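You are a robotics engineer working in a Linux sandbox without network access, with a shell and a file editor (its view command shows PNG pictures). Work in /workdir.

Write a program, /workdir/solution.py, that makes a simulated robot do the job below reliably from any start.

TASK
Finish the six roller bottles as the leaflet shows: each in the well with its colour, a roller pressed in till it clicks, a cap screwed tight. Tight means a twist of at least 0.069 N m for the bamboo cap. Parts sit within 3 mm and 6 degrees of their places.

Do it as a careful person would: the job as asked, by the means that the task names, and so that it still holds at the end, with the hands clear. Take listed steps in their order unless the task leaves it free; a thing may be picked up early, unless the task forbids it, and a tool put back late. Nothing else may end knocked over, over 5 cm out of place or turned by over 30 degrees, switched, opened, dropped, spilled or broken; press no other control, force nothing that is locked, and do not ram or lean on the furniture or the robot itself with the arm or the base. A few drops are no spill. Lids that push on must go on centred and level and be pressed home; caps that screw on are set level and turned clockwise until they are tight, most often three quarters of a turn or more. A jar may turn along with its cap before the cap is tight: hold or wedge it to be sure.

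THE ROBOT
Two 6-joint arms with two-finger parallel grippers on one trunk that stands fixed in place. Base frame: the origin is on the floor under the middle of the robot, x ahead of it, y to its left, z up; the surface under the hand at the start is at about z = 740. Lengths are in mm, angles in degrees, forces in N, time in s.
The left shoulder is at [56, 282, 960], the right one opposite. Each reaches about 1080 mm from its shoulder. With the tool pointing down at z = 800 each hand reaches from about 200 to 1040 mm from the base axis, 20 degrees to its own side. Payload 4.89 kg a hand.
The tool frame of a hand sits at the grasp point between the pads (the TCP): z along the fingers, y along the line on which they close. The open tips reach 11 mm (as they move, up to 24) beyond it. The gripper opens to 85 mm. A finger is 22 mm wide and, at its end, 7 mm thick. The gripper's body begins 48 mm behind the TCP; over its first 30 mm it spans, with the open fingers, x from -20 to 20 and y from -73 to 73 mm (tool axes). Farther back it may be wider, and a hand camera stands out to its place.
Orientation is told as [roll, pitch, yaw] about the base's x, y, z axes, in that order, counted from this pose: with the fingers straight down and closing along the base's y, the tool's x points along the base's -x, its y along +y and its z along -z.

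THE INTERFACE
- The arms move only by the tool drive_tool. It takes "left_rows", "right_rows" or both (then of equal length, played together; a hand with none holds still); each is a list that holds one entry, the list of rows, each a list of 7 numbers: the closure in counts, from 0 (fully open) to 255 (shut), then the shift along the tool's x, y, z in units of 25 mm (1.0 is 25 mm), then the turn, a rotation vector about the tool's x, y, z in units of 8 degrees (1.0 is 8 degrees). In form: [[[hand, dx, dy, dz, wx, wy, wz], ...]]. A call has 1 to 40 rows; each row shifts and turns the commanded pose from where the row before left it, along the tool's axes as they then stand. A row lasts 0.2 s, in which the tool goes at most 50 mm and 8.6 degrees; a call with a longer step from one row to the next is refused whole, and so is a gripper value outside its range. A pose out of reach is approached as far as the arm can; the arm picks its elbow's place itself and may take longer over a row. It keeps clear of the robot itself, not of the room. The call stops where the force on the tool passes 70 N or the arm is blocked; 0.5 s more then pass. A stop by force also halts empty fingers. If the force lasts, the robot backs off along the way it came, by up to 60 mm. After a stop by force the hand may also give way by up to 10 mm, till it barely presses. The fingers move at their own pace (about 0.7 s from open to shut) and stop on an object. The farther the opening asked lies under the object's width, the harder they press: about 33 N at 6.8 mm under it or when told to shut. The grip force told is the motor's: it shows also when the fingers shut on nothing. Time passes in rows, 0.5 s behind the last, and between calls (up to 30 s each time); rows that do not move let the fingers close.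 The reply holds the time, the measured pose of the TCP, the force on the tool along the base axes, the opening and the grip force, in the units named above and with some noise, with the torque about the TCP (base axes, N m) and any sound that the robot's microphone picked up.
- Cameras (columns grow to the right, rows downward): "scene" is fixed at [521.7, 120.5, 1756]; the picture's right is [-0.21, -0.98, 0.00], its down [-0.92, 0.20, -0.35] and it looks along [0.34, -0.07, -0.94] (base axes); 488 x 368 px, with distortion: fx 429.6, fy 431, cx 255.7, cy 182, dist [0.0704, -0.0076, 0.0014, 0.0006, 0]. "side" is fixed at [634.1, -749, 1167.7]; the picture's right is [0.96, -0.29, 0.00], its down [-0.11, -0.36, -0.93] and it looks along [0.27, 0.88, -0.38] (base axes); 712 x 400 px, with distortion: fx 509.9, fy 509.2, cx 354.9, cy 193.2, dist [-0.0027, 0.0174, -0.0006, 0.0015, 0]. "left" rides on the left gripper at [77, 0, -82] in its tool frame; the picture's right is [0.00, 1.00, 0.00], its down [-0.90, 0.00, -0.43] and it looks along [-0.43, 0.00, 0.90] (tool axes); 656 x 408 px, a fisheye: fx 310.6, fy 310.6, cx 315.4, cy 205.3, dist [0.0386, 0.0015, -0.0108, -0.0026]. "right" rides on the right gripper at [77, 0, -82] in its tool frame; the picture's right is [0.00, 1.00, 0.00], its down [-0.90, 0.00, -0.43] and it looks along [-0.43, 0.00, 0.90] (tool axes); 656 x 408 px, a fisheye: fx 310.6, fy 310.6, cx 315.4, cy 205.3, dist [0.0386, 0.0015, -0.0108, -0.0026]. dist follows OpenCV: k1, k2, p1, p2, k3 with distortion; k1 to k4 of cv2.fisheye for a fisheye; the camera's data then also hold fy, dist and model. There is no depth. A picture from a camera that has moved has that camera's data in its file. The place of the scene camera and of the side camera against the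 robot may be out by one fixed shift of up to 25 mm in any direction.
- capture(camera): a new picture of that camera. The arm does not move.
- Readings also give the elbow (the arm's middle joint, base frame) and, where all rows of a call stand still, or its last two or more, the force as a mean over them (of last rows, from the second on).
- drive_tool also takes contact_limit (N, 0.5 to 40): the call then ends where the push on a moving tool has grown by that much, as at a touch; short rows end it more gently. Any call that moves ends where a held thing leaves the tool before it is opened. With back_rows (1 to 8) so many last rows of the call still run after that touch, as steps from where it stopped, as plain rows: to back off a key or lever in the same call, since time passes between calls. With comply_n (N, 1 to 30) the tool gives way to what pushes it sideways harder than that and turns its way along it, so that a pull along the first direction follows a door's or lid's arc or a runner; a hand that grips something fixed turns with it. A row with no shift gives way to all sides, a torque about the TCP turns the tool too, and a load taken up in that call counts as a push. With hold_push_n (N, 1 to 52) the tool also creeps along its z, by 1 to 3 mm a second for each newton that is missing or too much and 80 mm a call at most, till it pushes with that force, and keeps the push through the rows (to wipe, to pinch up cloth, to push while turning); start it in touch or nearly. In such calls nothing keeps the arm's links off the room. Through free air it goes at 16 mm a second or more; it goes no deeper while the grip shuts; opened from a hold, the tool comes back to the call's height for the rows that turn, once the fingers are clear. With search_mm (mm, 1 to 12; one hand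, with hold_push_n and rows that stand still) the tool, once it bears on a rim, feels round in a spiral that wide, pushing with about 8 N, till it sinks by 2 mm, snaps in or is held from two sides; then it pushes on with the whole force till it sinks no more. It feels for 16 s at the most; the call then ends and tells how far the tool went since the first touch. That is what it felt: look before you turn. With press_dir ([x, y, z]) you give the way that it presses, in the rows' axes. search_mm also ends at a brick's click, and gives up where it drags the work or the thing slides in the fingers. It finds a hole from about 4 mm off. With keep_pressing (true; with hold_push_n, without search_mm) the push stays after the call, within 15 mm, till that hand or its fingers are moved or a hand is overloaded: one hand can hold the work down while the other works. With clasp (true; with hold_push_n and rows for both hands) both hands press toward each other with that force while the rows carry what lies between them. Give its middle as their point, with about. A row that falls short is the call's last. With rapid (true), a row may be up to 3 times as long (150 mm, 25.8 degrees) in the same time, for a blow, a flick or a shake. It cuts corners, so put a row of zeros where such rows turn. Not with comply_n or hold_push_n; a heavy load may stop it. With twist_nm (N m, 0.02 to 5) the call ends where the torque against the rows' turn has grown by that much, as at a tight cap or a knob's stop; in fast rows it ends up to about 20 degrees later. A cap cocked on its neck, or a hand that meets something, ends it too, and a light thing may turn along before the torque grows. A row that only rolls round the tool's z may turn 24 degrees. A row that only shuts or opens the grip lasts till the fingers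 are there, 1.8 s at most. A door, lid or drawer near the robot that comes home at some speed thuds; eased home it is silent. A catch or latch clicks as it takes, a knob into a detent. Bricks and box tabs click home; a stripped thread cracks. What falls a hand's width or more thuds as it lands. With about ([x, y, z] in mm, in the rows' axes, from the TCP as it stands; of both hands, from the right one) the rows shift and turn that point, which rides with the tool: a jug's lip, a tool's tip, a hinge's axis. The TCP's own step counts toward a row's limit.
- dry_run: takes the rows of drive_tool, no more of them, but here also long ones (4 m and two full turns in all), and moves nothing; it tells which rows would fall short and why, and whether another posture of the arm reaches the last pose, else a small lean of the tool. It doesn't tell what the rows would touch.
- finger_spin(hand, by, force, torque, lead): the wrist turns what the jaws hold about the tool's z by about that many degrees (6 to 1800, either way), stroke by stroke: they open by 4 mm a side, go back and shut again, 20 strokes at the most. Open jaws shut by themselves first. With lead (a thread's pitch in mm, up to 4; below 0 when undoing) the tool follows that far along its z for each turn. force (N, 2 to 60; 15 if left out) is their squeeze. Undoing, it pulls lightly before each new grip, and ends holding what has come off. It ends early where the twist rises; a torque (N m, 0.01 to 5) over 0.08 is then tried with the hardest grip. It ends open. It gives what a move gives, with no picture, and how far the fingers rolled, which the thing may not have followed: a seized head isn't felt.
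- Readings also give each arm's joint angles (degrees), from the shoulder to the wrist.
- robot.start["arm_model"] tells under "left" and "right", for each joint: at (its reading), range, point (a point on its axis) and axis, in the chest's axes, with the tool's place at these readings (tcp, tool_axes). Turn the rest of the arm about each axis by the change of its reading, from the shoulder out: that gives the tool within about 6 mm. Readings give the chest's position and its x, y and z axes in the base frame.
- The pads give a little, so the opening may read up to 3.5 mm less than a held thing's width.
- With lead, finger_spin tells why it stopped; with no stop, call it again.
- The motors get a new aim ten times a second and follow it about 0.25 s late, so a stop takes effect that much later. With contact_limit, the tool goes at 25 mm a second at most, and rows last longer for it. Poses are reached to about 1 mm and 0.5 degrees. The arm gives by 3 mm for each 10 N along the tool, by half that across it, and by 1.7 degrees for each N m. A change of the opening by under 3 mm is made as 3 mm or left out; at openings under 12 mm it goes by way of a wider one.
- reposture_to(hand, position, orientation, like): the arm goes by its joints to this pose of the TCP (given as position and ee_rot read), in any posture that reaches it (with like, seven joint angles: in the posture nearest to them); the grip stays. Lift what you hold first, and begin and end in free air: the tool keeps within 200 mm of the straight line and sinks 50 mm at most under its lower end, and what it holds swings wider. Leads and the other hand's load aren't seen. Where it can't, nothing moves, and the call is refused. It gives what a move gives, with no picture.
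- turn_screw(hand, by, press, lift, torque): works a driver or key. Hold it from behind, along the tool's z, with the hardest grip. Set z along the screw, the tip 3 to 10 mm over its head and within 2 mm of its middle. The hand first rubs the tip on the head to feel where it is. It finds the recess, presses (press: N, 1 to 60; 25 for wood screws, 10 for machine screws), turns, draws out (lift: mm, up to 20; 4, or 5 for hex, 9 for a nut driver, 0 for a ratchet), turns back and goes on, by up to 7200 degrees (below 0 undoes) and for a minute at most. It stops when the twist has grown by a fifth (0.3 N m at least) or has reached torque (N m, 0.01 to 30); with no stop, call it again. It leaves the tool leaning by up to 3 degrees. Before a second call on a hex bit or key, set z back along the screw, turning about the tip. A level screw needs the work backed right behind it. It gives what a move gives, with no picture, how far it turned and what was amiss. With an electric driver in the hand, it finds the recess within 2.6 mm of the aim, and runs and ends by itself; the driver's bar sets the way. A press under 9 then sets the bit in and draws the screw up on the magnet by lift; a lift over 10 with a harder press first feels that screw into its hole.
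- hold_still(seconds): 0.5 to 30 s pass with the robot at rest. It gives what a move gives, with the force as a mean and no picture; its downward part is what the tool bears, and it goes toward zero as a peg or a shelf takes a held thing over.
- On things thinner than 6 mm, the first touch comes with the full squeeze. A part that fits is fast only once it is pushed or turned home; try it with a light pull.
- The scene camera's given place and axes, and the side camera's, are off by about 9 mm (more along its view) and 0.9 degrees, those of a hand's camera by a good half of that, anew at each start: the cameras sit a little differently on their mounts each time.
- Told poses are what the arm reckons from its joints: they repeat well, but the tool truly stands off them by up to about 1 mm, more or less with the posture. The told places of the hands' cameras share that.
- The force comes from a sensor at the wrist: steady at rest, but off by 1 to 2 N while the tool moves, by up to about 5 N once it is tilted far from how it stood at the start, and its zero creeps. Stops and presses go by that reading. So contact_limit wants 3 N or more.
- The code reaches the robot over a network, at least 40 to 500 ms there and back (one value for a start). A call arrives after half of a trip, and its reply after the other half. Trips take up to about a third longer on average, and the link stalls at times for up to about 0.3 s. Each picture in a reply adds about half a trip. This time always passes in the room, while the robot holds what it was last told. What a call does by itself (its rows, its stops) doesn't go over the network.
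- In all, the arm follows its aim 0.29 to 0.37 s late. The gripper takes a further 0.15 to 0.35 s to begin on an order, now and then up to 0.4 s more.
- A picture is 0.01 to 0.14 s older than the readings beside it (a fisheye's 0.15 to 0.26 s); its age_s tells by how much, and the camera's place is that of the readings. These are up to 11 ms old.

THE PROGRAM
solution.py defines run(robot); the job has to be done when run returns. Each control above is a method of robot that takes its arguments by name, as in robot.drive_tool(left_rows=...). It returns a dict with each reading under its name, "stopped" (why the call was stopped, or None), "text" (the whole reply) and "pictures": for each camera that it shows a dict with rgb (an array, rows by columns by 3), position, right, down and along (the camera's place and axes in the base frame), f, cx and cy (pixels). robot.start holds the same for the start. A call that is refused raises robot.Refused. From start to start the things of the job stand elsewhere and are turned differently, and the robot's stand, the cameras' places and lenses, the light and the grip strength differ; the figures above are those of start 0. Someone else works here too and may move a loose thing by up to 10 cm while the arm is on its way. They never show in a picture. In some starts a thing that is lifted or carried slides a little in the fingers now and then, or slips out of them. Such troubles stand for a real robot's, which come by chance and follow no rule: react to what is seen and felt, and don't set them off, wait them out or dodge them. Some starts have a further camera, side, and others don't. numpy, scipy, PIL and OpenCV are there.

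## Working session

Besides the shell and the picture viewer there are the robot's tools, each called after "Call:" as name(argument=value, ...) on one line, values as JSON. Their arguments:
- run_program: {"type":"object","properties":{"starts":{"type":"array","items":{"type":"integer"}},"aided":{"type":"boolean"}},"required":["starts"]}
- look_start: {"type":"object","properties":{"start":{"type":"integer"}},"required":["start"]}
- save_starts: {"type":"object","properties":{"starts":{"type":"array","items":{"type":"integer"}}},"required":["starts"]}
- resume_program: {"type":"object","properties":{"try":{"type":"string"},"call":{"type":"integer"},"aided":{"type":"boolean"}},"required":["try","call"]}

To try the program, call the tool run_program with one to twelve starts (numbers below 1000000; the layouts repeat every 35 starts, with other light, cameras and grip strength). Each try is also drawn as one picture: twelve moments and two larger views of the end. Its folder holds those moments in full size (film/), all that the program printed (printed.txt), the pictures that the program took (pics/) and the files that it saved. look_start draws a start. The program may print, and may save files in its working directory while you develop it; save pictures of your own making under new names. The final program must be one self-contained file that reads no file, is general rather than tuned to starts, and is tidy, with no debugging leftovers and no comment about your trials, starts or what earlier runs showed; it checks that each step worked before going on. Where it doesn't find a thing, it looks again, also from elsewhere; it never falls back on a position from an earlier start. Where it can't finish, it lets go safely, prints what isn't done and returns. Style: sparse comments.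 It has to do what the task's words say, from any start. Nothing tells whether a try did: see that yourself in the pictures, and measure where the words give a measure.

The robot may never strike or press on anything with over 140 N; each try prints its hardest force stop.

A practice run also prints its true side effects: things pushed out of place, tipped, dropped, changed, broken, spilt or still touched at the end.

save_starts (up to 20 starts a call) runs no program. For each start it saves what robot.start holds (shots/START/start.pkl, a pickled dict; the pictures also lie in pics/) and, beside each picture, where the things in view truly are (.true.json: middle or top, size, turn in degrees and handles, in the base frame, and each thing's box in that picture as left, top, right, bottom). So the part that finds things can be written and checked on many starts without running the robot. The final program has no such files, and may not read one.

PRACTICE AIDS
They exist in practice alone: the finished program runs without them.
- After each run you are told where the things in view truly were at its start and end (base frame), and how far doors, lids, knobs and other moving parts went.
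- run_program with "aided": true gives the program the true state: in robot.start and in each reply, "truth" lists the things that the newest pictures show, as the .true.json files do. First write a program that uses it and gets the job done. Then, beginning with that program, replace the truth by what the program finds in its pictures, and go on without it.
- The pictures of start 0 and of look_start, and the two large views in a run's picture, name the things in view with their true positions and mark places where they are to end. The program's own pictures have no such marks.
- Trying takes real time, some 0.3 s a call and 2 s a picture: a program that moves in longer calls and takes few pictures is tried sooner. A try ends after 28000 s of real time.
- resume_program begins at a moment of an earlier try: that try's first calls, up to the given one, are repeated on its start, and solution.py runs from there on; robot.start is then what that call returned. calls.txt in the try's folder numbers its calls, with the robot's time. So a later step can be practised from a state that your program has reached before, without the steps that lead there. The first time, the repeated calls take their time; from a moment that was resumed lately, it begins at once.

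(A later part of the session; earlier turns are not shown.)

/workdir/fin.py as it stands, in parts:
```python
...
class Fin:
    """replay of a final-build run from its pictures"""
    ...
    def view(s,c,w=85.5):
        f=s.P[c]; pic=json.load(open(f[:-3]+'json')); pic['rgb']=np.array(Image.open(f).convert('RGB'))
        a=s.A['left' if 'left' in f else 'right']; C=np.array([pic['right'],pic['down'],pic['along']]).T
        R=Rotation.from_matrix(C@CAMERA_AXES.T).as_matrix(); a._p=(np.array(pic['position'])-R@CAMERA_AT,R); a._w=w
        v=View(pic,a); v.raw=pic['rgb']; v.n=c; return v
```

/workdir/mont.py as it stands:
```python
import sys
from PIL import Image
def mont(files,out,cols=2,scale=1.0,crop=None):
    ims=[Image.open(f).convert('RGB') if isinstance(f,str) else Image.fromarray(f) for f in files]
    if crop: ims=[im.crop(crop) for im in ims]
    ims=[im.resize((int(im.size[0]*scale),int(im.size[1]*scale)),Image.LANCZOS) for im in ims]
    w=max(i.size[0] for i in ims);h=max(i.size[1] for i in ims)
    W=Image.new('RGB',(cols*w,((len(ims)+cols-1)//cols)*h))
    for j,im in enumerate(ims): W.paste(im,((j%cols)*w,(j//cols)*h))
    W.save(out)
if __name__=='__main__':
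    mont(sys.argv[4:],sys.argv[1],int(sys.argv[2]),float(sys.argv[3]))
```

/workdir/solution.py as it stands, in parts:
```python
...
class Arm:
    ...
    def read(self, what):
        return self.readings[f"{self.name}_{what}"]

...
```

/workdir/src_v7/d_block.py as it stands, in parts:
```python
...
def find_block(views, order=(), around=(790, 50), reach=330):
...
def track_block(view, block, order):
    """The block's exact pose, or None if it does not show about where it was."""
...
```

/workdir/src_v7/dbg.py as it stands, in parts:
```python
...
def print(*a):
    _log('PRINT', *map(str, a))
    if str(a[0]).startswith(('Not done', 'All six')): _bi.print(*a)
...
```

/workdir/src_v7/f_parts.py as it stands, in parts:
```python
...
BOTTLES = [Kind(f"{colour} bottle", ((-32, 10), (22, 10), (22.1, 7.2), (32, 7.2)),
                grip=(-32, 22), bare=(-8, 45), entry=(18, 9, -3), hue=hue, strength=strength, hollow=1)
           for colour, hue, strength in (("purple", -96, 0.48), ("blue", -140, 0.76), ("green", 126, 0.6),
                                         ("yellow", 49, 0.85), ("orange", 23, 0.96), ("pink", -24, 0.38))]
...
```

View /workdir/v/ends038.png

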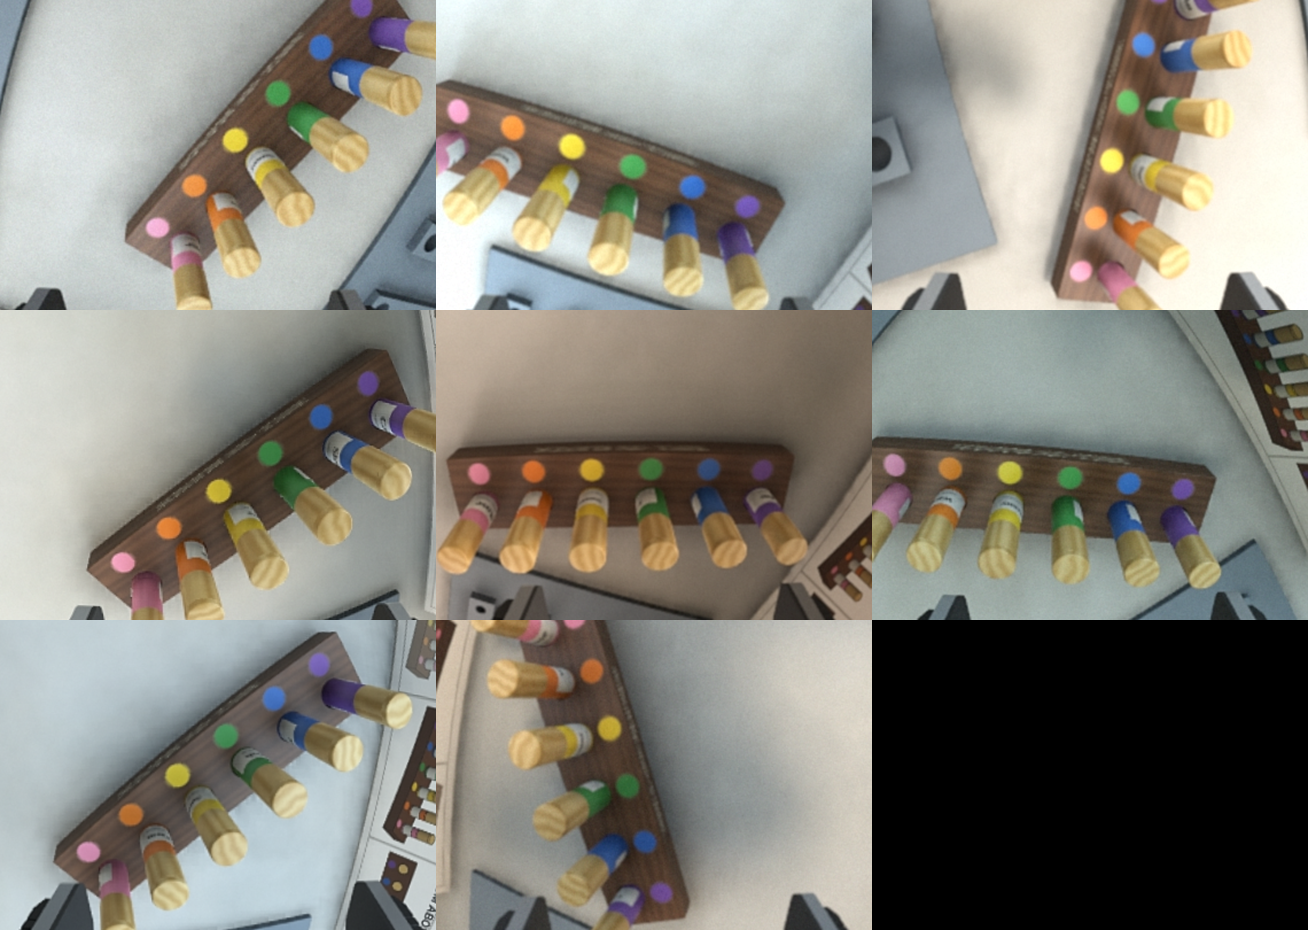

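View /workdir/v/tops038.png

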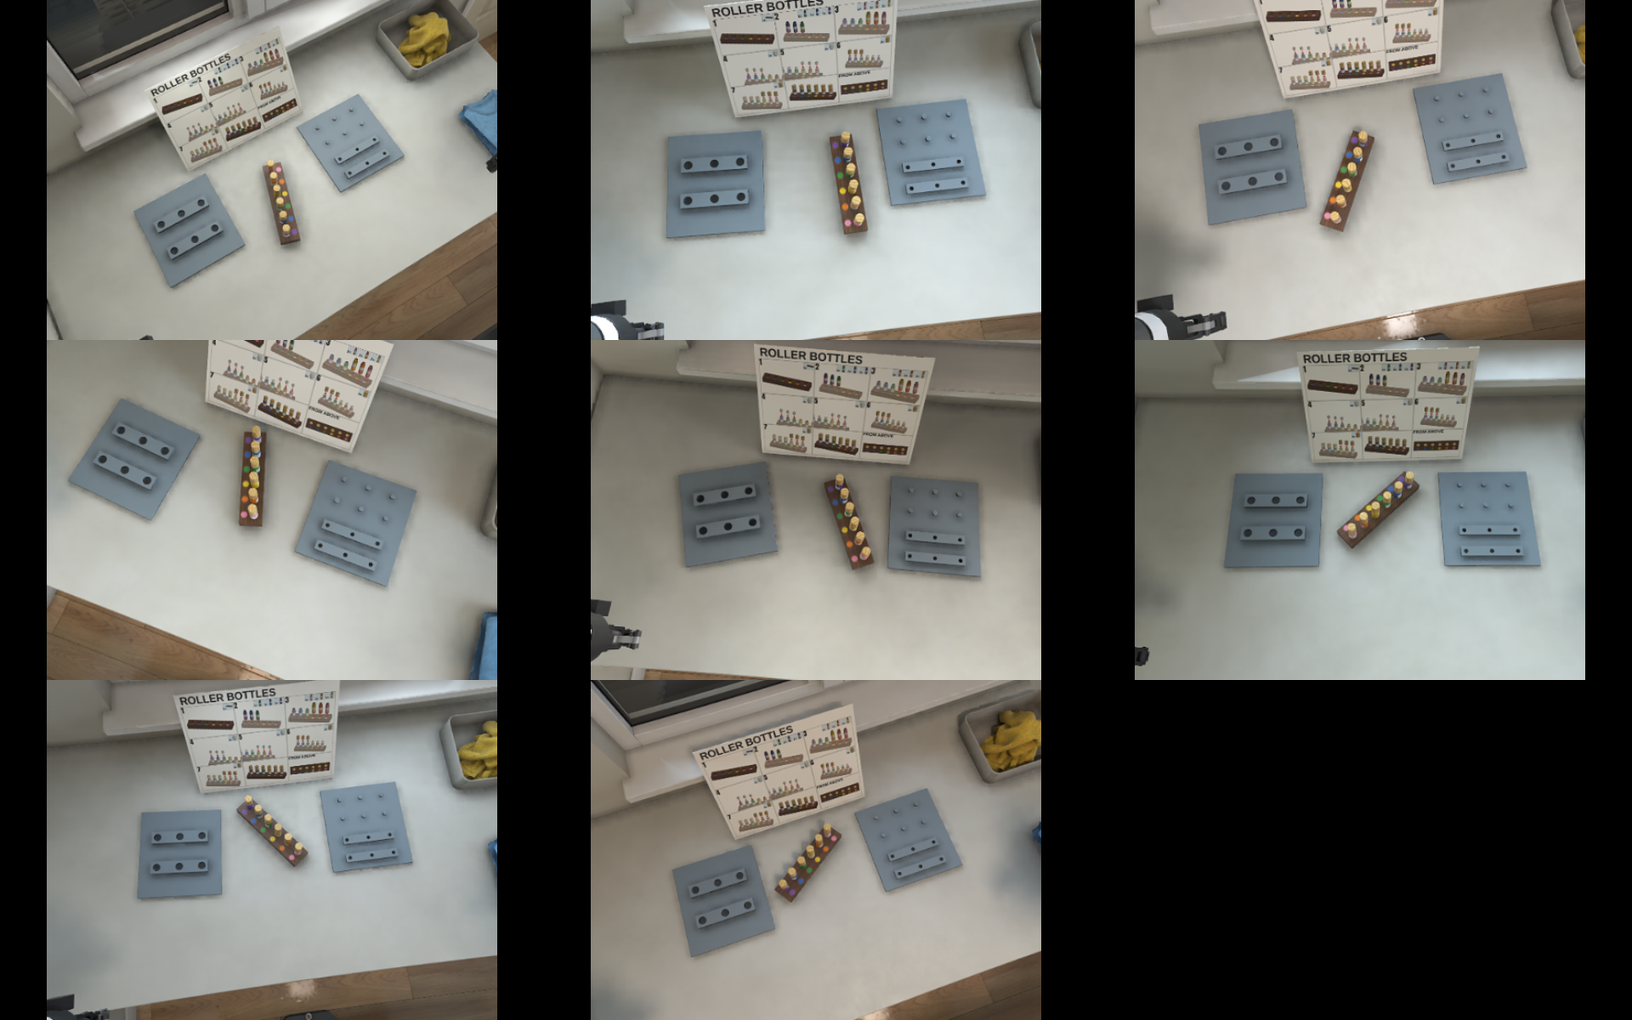

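```bash
cd /workdir && for s in 273 274; do echo == $s; grep -n "contact_limit" runs/038_start$s/calls.txt | head -6 | cut -c1-260; done; sed -n 1,3p runs/038_start273/calls.txt | cut -c1-300; cat callpics.py; cat fin.py
```

```text
== 273
== 274
1 2.0 s drive_tool
2 4.0 s drive_tool
3 4.1 s capture
import sys,glob
from mont import mont
def pics(run):
    calls=[int(l.split()[0]) for l in open(f'runs/{run}/calls.txt') if 'capture' in l]
    files=sorted([x for x in glob.glob(f'runs/{run}/pics/*.png') if '/000_' not in x],key=lambda x:int(x.split('/')[-1].split('_')[0]))[-len(calls):]
    return dict(zip(calls,files))
if __name__=='__main__':
    P=pics(sys.argv[1]); fs=[P[int(c)] for c in sys.argv[2:]]; print(fs); mont(fs,'v/cp.png',3,0.75)
from lib import *
import json
from callpics import pics
class Fin:
    """replay of a final-build run from its pictures"""
    def __init__(s,run):
        s.P=pics(run); s.calls=sorted(s.P); s.A={h:FakeArm(h) for h in ('left','right')}
        V=[s.view(c) for c in s.calls[:3]]
        s.sc=Scene(); s.sc.set_fixtures({LEFT_TRAY:LEFT_TRAY.find(V[:2]),LEAFLET:LEAFLET.find(V),RIGHT_TRAY:RIGHT_TRAY.find(V[1:])}); b=find_block(V)
        for h,T in (('left',LEFT_TRAY),('right',RIGHT_TRAY)):
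            cs=[c for c in s.calls[3:] if h in s.P[c]]
            V=[s.view(c) for c in cs[:4]]; b=find_block(V[-1:],(),b.origin,130); b=calibrate(s.A[h],V,b)
            V=[s.view(c) for c in cs[4:11]]; s.sc.set_fixtures({k:k.find(V,s.sc.fixtures[k]) for k in (T,LEAFLET)})
        s.home=s.sc.block=b
    def view(s,c,w=85.5):
        f=s.P[c]; pic=json.load(open(f[:-3]+'json')); pic['rgb']=np.array(Image.open(f).convert('RGB'))
        a=s.A['left' if 'left' in f else 'right']; C=np.array([pic['right'],pic['down'],pic['along']]).T
        R=Rotation.from_matrix(C@CAMERA_AXES.T).as_matrix(); a._p=(np.array(pic['position'])-R@CAMERA_AT,R); a._w=w
        v=View(pic,a); v.raw=pic['rgb']; v.n=c; return v
```

```bash
cd /workdir && cat > t90.py <<'EOF'
from fin import *
import sys
for run in sys.argv[1:]:
    F=Fin(run); b=F.home
    print(run,'calibrated block',b.origin.round(1),round(b.yaw,1))
    for c in F.calls[24:30]:
        v=F.view(c)
        try:
            f=find_block([v],BOTTLES,b.origin,250); t=track_block(v,f,BOTTLES)
            print(' call',c,F.P[c].split('/')[-1],None if t is None else (t.origin.round(1),round(t.yaw,1)))
        except Setback as e: print(' call',c,e)
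EOF
python t90.py 038_start273 038_start274; sed -n 52,80p runs/038_start273/calls.txt | tr '\n' ';'
```

```text
038_start273 calibrated block [827.5 114.9   0. ] 198.2
 call 52 the block was not found
 call 54 066_right.png (array([827.4, 115.1,   0. ]), 198.2)
 call 62 076_right.png (array([847.6,  50.6,   0. ]), 197.4)
 call 64 078_right.png (array([847.5,  50.5,   0. ]), 197.3)
 call 66 080_right.png (array([847.1,  51.1,   0. ]), 197.4)
 call 80 the block was not found
038_start274 calibrated block [798.7  61.5   0. ] 202.1
 call 52 the block was not found
 call 54 066_right.png (array([798.8,  61. ,   0. ]), 202.0)
 call 62 076_right.png (array([820.4, 124.6,   0. ]), 201.7)
 call 64 078_right.png (array([820.3, 124.8,   0. ]), 201.7)
 call 66 080_right.png (array([820.3, 124.4,   0. ]), 201.6)
 call 78 the block was not found
52 83.7 s capture;53 91.4 s drive_tool;54 91.5 s capture;55 95.0 s drive_tool;56 96.3 s drive_tool;57 98.5 s drive_tool;58 99.8 s drive_tool;59 100.8 s drive_tool;60 102.4 s drive_tool;61 105.3 s drive_tool;62 105.3 s capture;63 107.9 s drive_tool;64 108.0 s capture;65 110.0 s drive_tool;66 110.0 s capture;67 113.5 s drive_tool;68 114.7 s drive_tool;69 117.9 s drive_tool;70 120.2 s drive_tool;71 122.2 s drive_tool;72 126.0 s drive_tool;73 129.1 s drive_tool;74 130.3 s drive_tool;75 131.9 s drive_tool;76 133.5 s drive_tool;77 136.7 s drive_tool;78 138.1 s drive_tool;79 140.9 s drive_tool;80 141.0 s capture;
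```

Call:
run_program(starts=[278,279,280,281,282,283,284,285], aided=false)

```text
start 278: the program ran to its end; ended at 1463 s after 815 calls; force stops 0; side effects: none; picture: runs/039_start278/film.png
truly, at the start (base frame, mm): bottle block middle [734.0, 54.0, 752.0], turned 140.0 degrees; purple roller bottle middle [891.0, 299.0, 780.0], turned -160.0 degrees; blue roller bottle middle [954.0, 333.0, 772.0], turned 137.0 degrees; green roller bottle middle [768.0, 254.0, 780.0], turned 144.0 degrees; yellow roller bottle middle [819.0, 155.0, 750.0], turned -176.0 degrees; orange roller bottle middle [854.0, 388.0, 780.0], turned -175.0 degrees; pink roller bottle middle [890.0, 349.0, 780.0], turned 25.0 degrees; steel roller middle [616.0, -164.0, 747.0], turned -106.0 degrees; bamboo cap middle [889.0, -379.0, 758.0], turned -119.0 degrees; steel roller middle [677.0, -343.0, 747.0], turned 1.0 degrees; bamboo cap middle [930.0, -163.0, 758.0], turned -133.0 degrees; steel roller middle [706.0, -165.0, 755.0], turned -9.0 degrees; bamboo cap middle [808.0, -332.0, 758.0], turned -143.0 degrees; steel roller middle [859.0, -168.0, 755.0], turned -177.0 degrees; bamboo cap middle [773.0, -464.0, 750.0], turned -98.0 degrees; steel roller middle [873.0, -426.0, 747.0], turned 107.0 degrees
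truly, at the end (base frame, mm): bottle block middle [732.0, 54.0, 752.0], turned 138.0 degrees; purple roller bottle middle [801.0, -18.0, 778.0], turned 144.0 degrees; blue roller bottle middle [771.0, 8.0, 778.0], turned 40.0 degrees; green roller bottle middle [742.0, 35.0, 778.0], turned 53.0 degrees; yellow roller bottle middle [711.0, 61.0, 778.0], turned 150.0 degrees; orange roller bottle middle [682.0, 88.0, 778.0], turned -118.0 degrees; pink roller bottle middle [652.0, 115.0, 778.0], turned -52.0 degrees; steel roller middle [742.0, 35.0, 814.0], turned -41.0 degrees; bamboo cap middle [711.0, 61.0, 815.0], turned 81.0 degrees; steel roller middle [801.0, -18.0, 814.0], turned -74.0 degrees; bamboo cap middle [682.0, 88.0, 815.0], turned 107.0 degrees; steel roller middle [771.0, 8.0, 814.0], turned 167.0 degrees; bamboo cap middle [771.0, 8.0, 815.0], turned 42.0 degrees; steel roller middle [711.0, 61.0, 814.0], turned 175.0 degrees; bamboo cap middle [801.0, -18.0, 815.0], turned -146.0 degrees; steel roller middle [652.0, 115.0, 814.0], turned 156.0 degrees
All six bottles are finished.

start 279: the program ran to its end; ended at 1679 s after 802 calls; force stops 0; side effects: none; picture: runs/039_start279/film.png
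truly, at the start (base frame, mm): bottle block middle [768.0, 114.0, 752.0], turned 116.0 degrees; purple roller bottle middle [900.0, 326.0, 780.0], turned 171.0 degrees; blue roller bottle middle [917.0, 288.0, 780.0], turned 175.0 degrees; green roller bottle middle [873.0, 562.0, 750.0], turned -3.0 degrees; yellow roller bottle middle [902.0, 376.0, 780.0], turned 39.0 degrees; orange roller bottle middle [976.0, 431.0, 750.0], turned -91.0 degrees; pink roller bottle middle [793.0, 514.0, 780.0], turned 125.0 degrees; steel roller middle [653.0, -91.0, 747.0], turned 161.0 degrees; bamboo cap middle [763.0, -54.0, 758.0], turned -111.0 degrees; steel roller middle [674.0, -67.0, 747.0], turned 23.0 degrees; bamboo cap middle [918.0, -279.0, 758.0], turned 176.0 degrees; steel roller middle [668.0, -292.0, 747.0], turned -63.0 degrees; bamboo cap middle [955.0, -215.0, 750.0], turned 180.0 degrees; steel roller middle [894.0, -188.0, 755.0], turned -159.0 degrees; bamboo cap middle [750.0, -260.0, 758.0], turned 93.0 degrees; steel roller middle [862.0, -79.0, 755.0], turned 174.0 degrees
truly, at the end (base frame, mm): bottle block middle [768.0, 114.0, 752.0], turned 117.0 degrees; purple roller bottle middle [806.0, 21.0, 778.0], turned 142.0 degrees; blue roller bottle middle [789.0, 57.0, 778.0], turned 77.0 degrees; green roller bottle middle [770.0, 93.0, 778.0], turned -161.0 degrees; yellow roller bottle middle [752.0, 128.0, 778.0], turned -93.0 degrees; orange roller bottle middle [735.0, 164.0, 778.0], turned 149.0 degrees; pink roller bottle middle [717.0, 200.0, 778.0], turned -18.0 degrees; steel roller middle [770.0, 93.0, 814.0], turned 72.0 degrees; bamboo cap middle [789.0, 57.0, 815.0], turned 34.0 degrees; steel roller middle [735.0, 164.0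, 814.0], turned -100.0 degrees; bamboo cap middle [735.0, 164.0, 815.0], turned 141.0 degrees; steel roller middle [806.0, 21.0, 814.0], turned -142.0 degrees; bamboo cap middle [717.0, 200.0, 815.0], turned -115.0 degrees; steel roller middle [752.0, 128.0, 814.0], turned -114.0 degrees; bamboo cap middle [806.0, 21.0, 815.0], turned -108.0 degrees; steel roller middle [789.0, 57.0, 814.0], turned 31.0 degrees
getting ready: the block's marks were not seen well
yellow bottle, roller: the roller is not in the fingers
All six bottles are finished.

start 280: the program ran to its end; ended at 1499 s after 818 calls; force stops 0; side effects: none; picture: runs/039_start280/film.png
truly, at the start (base frame, mm): bottle block middle [855.0, 126.0, 752.0], turned -19.0 degrees; purple roller bottle middle [885.0, 331.0, 780.0], turned 93.0 degrees; blue roller bottle middle [983.0, 301.0, 780.0], turned 77.0 degrees; green roller bottle middle [987.0, 493.0, 780.0], turned -130.0 degrees; yellow roller bottle middle [873.0, 258.0, 772.0], turned -92.0 degrees; orange roller bottle middle [969.0, 409.0, 780.0], turned 159.0 degrees; pink roller bottle middle [924.0, 283.0, 780.0], turned 11.0 degrees; steel roller middle [664.0, -104.0, 747.0], turned -166.0 degrees; bamboo cap middle [864.0, -156.0, 758.0], turned 7.0 degrees; steel roller middle [694.0, -222.0, 747.0], turned 106.0 degrees; bamboo cap middle [812.0, -110.0, 758.0], turned -1.0 degrees; steel roller middle [806.0, -35.0, 747.0], turned 66.0 degrees; bamboo cap middle [937.0, -329.0, 750.0], turned -96.0 degrees; steel roller middle [1070.0, -187.0, 747.0], turned -159.0 degrees; bamboo cap middle [981.0, -243.0, 758.0], turned 114.0 degrees; steel roller middle [872.0, -229.0, 755.0], turned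 84.0 degrees
truly, at the end (base frame, mm): bottle block middle [856.0, 125.0, 752.0], turned -19.0 degrees; purple roller bottle middle [764.0, 164.0, 778.0], turned 100.0 degrees; blue roller bottle middle [801.0, 151.0, 778.0], turned 171.0 degrees; green roller bottle middle [838.0, 139.0, 778.0], turned 177.0 degrees; yellow roller bottle middle [877.0, 126.0, 778.0], turned -140.0 degrees; orange roller bottle middle [914.0, 112.0, 778.0], turned -104.0 degrees; pink roller bottle middle [952.0, 100.0, 778.0], turned 106.0 degrees; steel roller middle [838.0, 139.0, 814.0], turned 101.0 degrees; bamboo cap middle [838.0, 139.0, 815.0], turned -14.0 degrees; steel roller middle [764.0, 164.0, 814.0], turned 120.0 degrees; bamboo cap middle [801.0, 151.0, 815.0], turned -66.0 degrees; steel roller middle [914.0, 112.0, 814.0], turned -18.0 degrees; bamboo cap middle [914.0, 112.0, 815.0], turned 34.0 degrees; steel roller middle [952.0, 100.0, 814.0], turned 150.0 degrees; bamboo cap middle [952.0, 100.0, 815.0], turned -98.0 degrees; steel roller middle [877.0, 126.0, 814.0], turned -36.0 degrees
All six bottles are finished.

start 281: the program ran to its end; ended at 1700 s after 786 calls; force stops 0; side effects: none; picture: runs/039_start281/film.png
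truly, at the start (base frame, mm): bottle block middle [745.0, 157.0, 752.0], turned -157.0 degrees; purple roller bottle middle [991.0, 490.0, 750.0], turned 89.0 degrees; blue roller bottle middle [868.0, 304.0, 772.0], turned 15.0 degrees; green roller bottle middle [931.0, 547.0, 780.0], turned -106.0 degrees; yellow roller bottle middle [894.0, 291.0, 750.0], turned 180.0 degrees; orange roller bottle middle [923.0, 374.0, 780.0], turned -44.0 degrees; pink roller bottle middle [758.0, 563.0, 780.0], turned -145.0 degrees; steel roller middle [631.0, -123.0, 747.0], turned 48.0 degrees; bamboo cap middle [893.0, -95.0, 758.0], turned -20.0 degrees; steel roller middle [688.0, -39.0, 755.0], turned -11.0 degrees; bamboo cap middle [865.0, -14.0, 758.0], turned -51.0 degrees; steel roller middle [667.0, -65.0, 747.0], turned 134.0 degrees; bamboo cap middle [848.0, 26.0, 750.0], turned -27.0 degrees; steel roller middle [767.0, -232.0, 755.0], turned 23.0 degrees; bamboo cap middle [757.0, -29.0, 758.0], turned -19.0 degrees; steel roller middle [895.0, -214.0, 755.0], turned 5.0 degrees
truly, at the end (base frame, mm): bottle block middle [743.0, 160.0, 752.0], turned -156.0 degrees; purple roller bottle middle [837.0, 195.0, 778.0], turned -10.0 degrees; blue roller bottle middle [800.0, 178.0, 778.0], turned -166.0 degrees; green roller bottle middle [764.0, 162.0, 778.0], turned 62.0 degrees; yellow roller bottle middle [727.0, 146.0, 778.0], turned -77.0 degrees; orange roller bottle middle [690.0, 129.0, 778.0], turned 128.0 degrees; pink roller bottle middle [654.0, 113.0, 778.0], turned -34.0 degrees; steel roller middle [800.0, 178.0, 814.0], turned -19.0 degrees; bamboo cap middle [690.0, 129.0, 815.0], turned 130.0 degrees; steel roller middle [764.0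, 162.0, 814.0], turned 155.0 degrees; bamboo cap middle [727.0, 146.0, 815.0], turned -104.0 degrees; steel roller middle [837.0, 195.0, 814.0], turned 55.0 degrees; bamboo cap middle [764.0, 162.0, 815.0], turned -49.0 degrees; steel roller middle [727.0, 146.0, 814.0], turned 88.0 degrees; bamboo cap middle [837.0, 195.0, 815.0], turned -35.0 degrees; steel roller middle [654.0, 113.0, 814.0], turned 150.0 degrees
All six bottles are finished.

start 282: the program ran to its end; ended at 1471 s after 791 calls; force stops 0; side effects: none; picture: runs/039_start282/film.png
truly, at the start (base frame, mm): bottle block middle [813.0, 117.0, 752.0], turned -66.0 degrees; purple roller bottle middle [955.0, 336.0, 772.0], turned -79.0 degrees; blue roller bottle middle [756.0, 296.0, 780.0], turned 144.0 degrees; green roller bottle middle [891.0, 400.0, 780.0], turned -131.0 degrees; yellow roller bottle middle [862.0, 516.0, 780.0], turned 60.0 degrees; orange roller bottle middle [910.0, 472.0, 780.0], turned -117.0 degrees; pink roller bottle middle [843.0, 310.0, 780.0], turned 22.0 degrees; steel roller middle [743.0, -127.0, 755.0], turned 3.0 degrees; bamboo cap middle [799.0, -182.0, 758.0], turned -173.0 degrees; steel roller middle [715.0, -20.0, 747.0], turned -17.0 degrees; bamboo cap middle [831.0, -17.0, 750.0], turned -135.0 degrees; steel roller middle [652.0, -255.0, 747.0], turned -168.0 degrees; bamboo cap middle [934.0, -87.0, 758.0], turned -111.0 degrees; steel roller middle [916.0, -134.0, 755.0], turned 123.0 degrees; bamboo cap middle [987.0, -247.0, 750.0], turned -136.0 degrees; steel roller middle [850.0, -272.0, 755.0], turned 37.0 degrees
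truly, at the end (base frame, mm): bottle block middle [811.0, 115.0, 752.0], turned -66.0 degrees; purple roller bottle middle [775.0, 209.0, 778.0], turned -108.0 degrees; blue roller bottle middle [792.0, 173.0, 778.0], turned 47.0 degrees; green roller bottle middle [808.0, 136.0, 778.0], turned 128.0 degrees; yellow roller bottle middle [825.0, 100.0, 778.0], turned -51.0 degrees; orange roller bottle middle [842.0, 63.0, 778.0], turned 150.0 degrees; pink roller bottle middle [858.0, 27.0, 778.0], turned -104.0 degrees; steel roller middle [792.0, 173.0, 814.0], turned -117.0 degrees; bamboo cap middle [792.0, 173.0, 815.0], turned -109.0 degrees; steel roller middle [825.0, 100.0, 814.0], turned -145.0 degrees; bamboo cap middle [808.0, 136.0, 815.0], turned 20.0 degrees; steel roller middle [775.0, 209.0, 814.0], turned -24.0 degrees; bamboo cap middle [842.0, 63.0, 815.0], turned -134.0 degrees; steel roller middle [858.0, 27.0, 814.0], turned -75.0 degrees; bamboo cap middle [858.0, 27.0, 815.0], turned -7.0 degrees; steel roller middle [842.0, 63.0, 814.0], turned -179.0 degrees
All six bottles are finished.

start 283: the program ran to its end; ended at 1500 s after 817 calls; force stops 0; side effects: none; picture: runs/039_start283/film.png
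truly, at the start (base frame, mm): bottle block middle [749.0, 142.0, 752.0], turned -157.0 degrees; purple roller bottle middle [770.0, 332.0, 780.0], turned 8.0 degrees; blue roller bottle middle [819.0, 385.0, 780.0], turned -38.0 degrees; green roller bottle middle [931.0, 390.0, 780.0], turned -32.0 degrees; yellow roller bottle middle [789.0, 601.0, 750.0], turned 180.0 degrees; orange roller bottle middle [899.0, 352.0, 780.0], turned 89.0 degrees; pink roller bottle middle [911.0, 502.0, 780.0], turned 131.0 degrees; steel roller middle [695.0, -41.0, 755.0], turned 153.0 degrees; bamboo cap middle [861.0, -248.0, 758.0], turned -16.0 degrees; steel roller middle [688.0, -102.0, 755.0], turned 27.0 degrees; bamboo cap middle [831.0, 12.0, 750.0], turned 90.0 degrees; steel roller middle [748.0, -177.0, 755.0], turned 34.0 degrees; bamboo cap middle [791.0, -26.0, 758.0], turned 176.0 degrees; steel roller middle [862.0, -196.0, 755.0], turned 63.0 degrees; bamboo cap middle [927.0, -73.0, 758.0], turned -118.0 degrees; steel roller middle [745.0, -248.0, 755.0], turned 134.0 degrees
truly, at the end (base frame, mm): bottle block middle [747.0, 143.0, 752.0], turned -157.0 degrees; purple roller bottle middle [841.0, 176.0, 778.0], turned -139.0 degrees; blue roller bottle middle [805.0, 161.0, 778.0], turned -73.0 degrees; green roller bottle middle [767.0, 145.0, 778.0], turned 102.0 degrees; yellow roller bottle middle [731.0, 129.0, 778.0], turned 9.0 degrees; orange roller bottle middle [694.0, 113.0, 778.0], turned -87.0 degrees; pink roller bottle middle [658.0, 97.0, 778.0], turned -79.0 degrees; steel roller middle [805.0, 161.0, 814.0], turned 97.0 degrees; bamboo cap middle [694.0, 113.0, 815.0], turned 170.0 degrees; steel roller middle [841.0, 176.0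, 814.0], turned 113.0 degrees; bamboo cap middle [731.0, 129.0, 815.0], turned 144.0 degrees; steel roller middle [731.0, 129.0, 814.0], turned -21.0 degrees; bamboo cap middle [841.0, 176.0, 815.0], turned 110.0 degrees; steel roller middle [694.0, 113.0, 814.0], turned 113.0 degrees; bamboo cap middle [658.0, 97.0, 815.0], turned 104.0 degrees; steel roller middle [767.0, 145.0, 814.0], turned 86.0 degrees
All six bottles are finished.

start 284: the program ran to its end; ended at 1550 s after 801 calls; force stops 0; side effects: none; picture: runs/039_start284/film.png
truly, at the start (base frame, mm): bottle block middle [840.0, 157.0, 752.0], turned -34.0 degrees; purple roller bottle middle [893.0, 345.0, 780.0], turned 138.0 degrees; blue roller bottle middle [812.0, 497.0, 780.0], turned -159.0 degrees; green roller bottle middle [981.0, 393.0, 750.0], turned -92.0 degrees; yellow roller bottle middle [766.0, 322.0, 780.0], turned -135.0 degrees; orange roller bottle middle [770.0, 549.0, 780.0], turned -19.0 degrees; pink roller bottle middle [892.0, 486.0, 780.0], turned -114.0 degrees; steel roller middle [745.0, -236.0, 755.0], turned 46.0 degrees; bamboo cap middle [756.0, -17.0, 758.0], turned 53.0 degrees; steel roller middle [662.0, -131.0, 747.0], turned 133.0 degrees; bamboo cap middle [749.0, -185.0, 758.0], turned -11.0 degrees; steel roller middle [690.0, -117.0, 755.0], turned 25.0 degrees; bamboo cap middle [937.0, -270.0, 750.0], turned -66.0 degrees; steel roller middle [807.0, -125.0, 755.0], turned 32.0 degrees; bamboo cap middle [841.0, -224.0, 758.0], turned 44.0 degrees; steel roller middle [783.0, -208.0, 755.0], turned 74.0 degrees
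truly, at the end (base frame, mm): bottle block middle [839.0, 155.0, 752.0], turned -35.0 degrees; purple roller bottle middle [760.0, 218.0, 778.0], turned 59.0 degrees; blue roller bottle middle [793.0, 194.0, 778.0], turned 101.0 degrees; green roller bottle middle [826.0, 172.0, 778.0], turned -115.0 degrees; yellow roller bottle middle [858.0, 149.0, 778.0], turned 155.0 degrees; orange roller bottle middle [891.0, 126.0, 778.0], turned 30.0 degrees; pink roller bottle middle [924.0, 103.0, 778.0], turned 153.0 degrees; steel roller middle [826.0, 172.0, 814.0], turned -11.0 degrees; bamboo cap middle [793.0, 194.0, 815.0], turned -112.0 degrees; steel roller middle [760.0, 218.0, 814.0], turned 108.0 degrees; bamboo cap middle [760.0, 218.0, 815.0], turned 156.0 degrees; steel roller middle [793.0, 194.0, 814.0], turned -126.0 degrees; bamboo cap middle [924.0, 103.0, 815.0], turned -50.0 degrees; steel roller middle [891.0, 126.0, 814.0], turned -158.0 degrees; bamboo cap middle [858.0, 149.0, 815.0], turned -113.0 degrees; steel roller middle [858.0, 149.0, 814.0], turned -128.0 degrees
green bottle, seating: the green bottle is not in the fingers
All six bottles are finished.

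start 285: the program ran to its end; ended at 1658 s after 856 calls; force stops 0; side effects: none; picture: runs/039_start285/film.png
truly, at the start (base frame, mm): bottle block middle [856.0, -51.0, 752.0], turned -15.0 degrees; purple roller bottle middle [1024.0, 183.0, 766.0], turned 167.0 degrees; blue roller bottle middle [998.0, 273.0, 780.0], turned -156.0 degrees; green roller bottle middle [990.0, 386.0, 780.0], turned 33.0 degrees; yellow roller bottle middle [822.0, 400.0, 780.0], turned -46.0 degrees; orange roller bottle middle [889.0, 323.0, 780.0], turned 128.0 degrees; pink roller bottle middle [828.0, 185.0, 780.0], turned -26.0 degrees; steel roller middle [698.0, -328.0, 747.0], turned 95.0 degrees; bamboo cap middle [885.0, -370.0, 758.0], turned 120.0 degrees; steel roller middle [668.0, -273.0, 747.0], turned -131.0 degrees; bamboo cap middle [894.0, -316.0, 758.0], turned -124.0 degrees; steel roller middle [721.0, -239.0, 747.0], turned 162.0 degrees; bamboo cap middle [817.0, -411.0, 755.0], turned -88.0 degrees; steel roller middle [878.0, -189.0, 755.0], turned -100.0 degrees; bamboo cap middle [966.0, -402.0, 750.0], turned -97.0 degrees; steel roller middle [988.0, -344.0, 755.0], turned -154.0 degrees
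truly, at the end (base frame, mm): bottle block middle [856.0, -52.0, 752.0], turned -16.0 degrees; purple roller bottle middle [761.0, -19.0, 778.0], turned 141.0 degrees; blue roller bottle middle [799.0, -29.0, 778.0], turned 140.0 degrees; green roller bottle middle [838.0, -41.0, 778.0], turned -22.0 degrees; yellow roller bottle middle [877.0, -51.0, 778.0], turned -109.0 degrees; orange roller bottle middle [915.0, -62.0, 778.0], turned 56.0 degrees; pink roller bottle middle [954.0, -73.0, 778.0], turned -110.0 degrees; steel roller middle [761.0, -19.0, 814.0], turned -3.0 degrees; bamboo cap middle [799.0, -29.0, 815.0], turned -106.0 degrees; steel roller middle [954.0, -73.0, 814.0], turned 40.0 degrees; bamboo cap middle [838.0, -41.0, 815.0], turned -81.0 degrees; steel roller middle [799.0, -29.0, 814.0], turned -172.0 degrees; bamboo cap middle [761.0, -19.0, 815.0], turned -86.0 degrees; steel roller middle [838.0, -41.0, 814.0], turned -58.0 degrees; bamboo cap middle [915.0, -62.0, 815.0], turned -75.0 degrees; steel roller middle [915.0, -62.0, 814.0], turned -10.0 degrees
All six bottles are finished.
```

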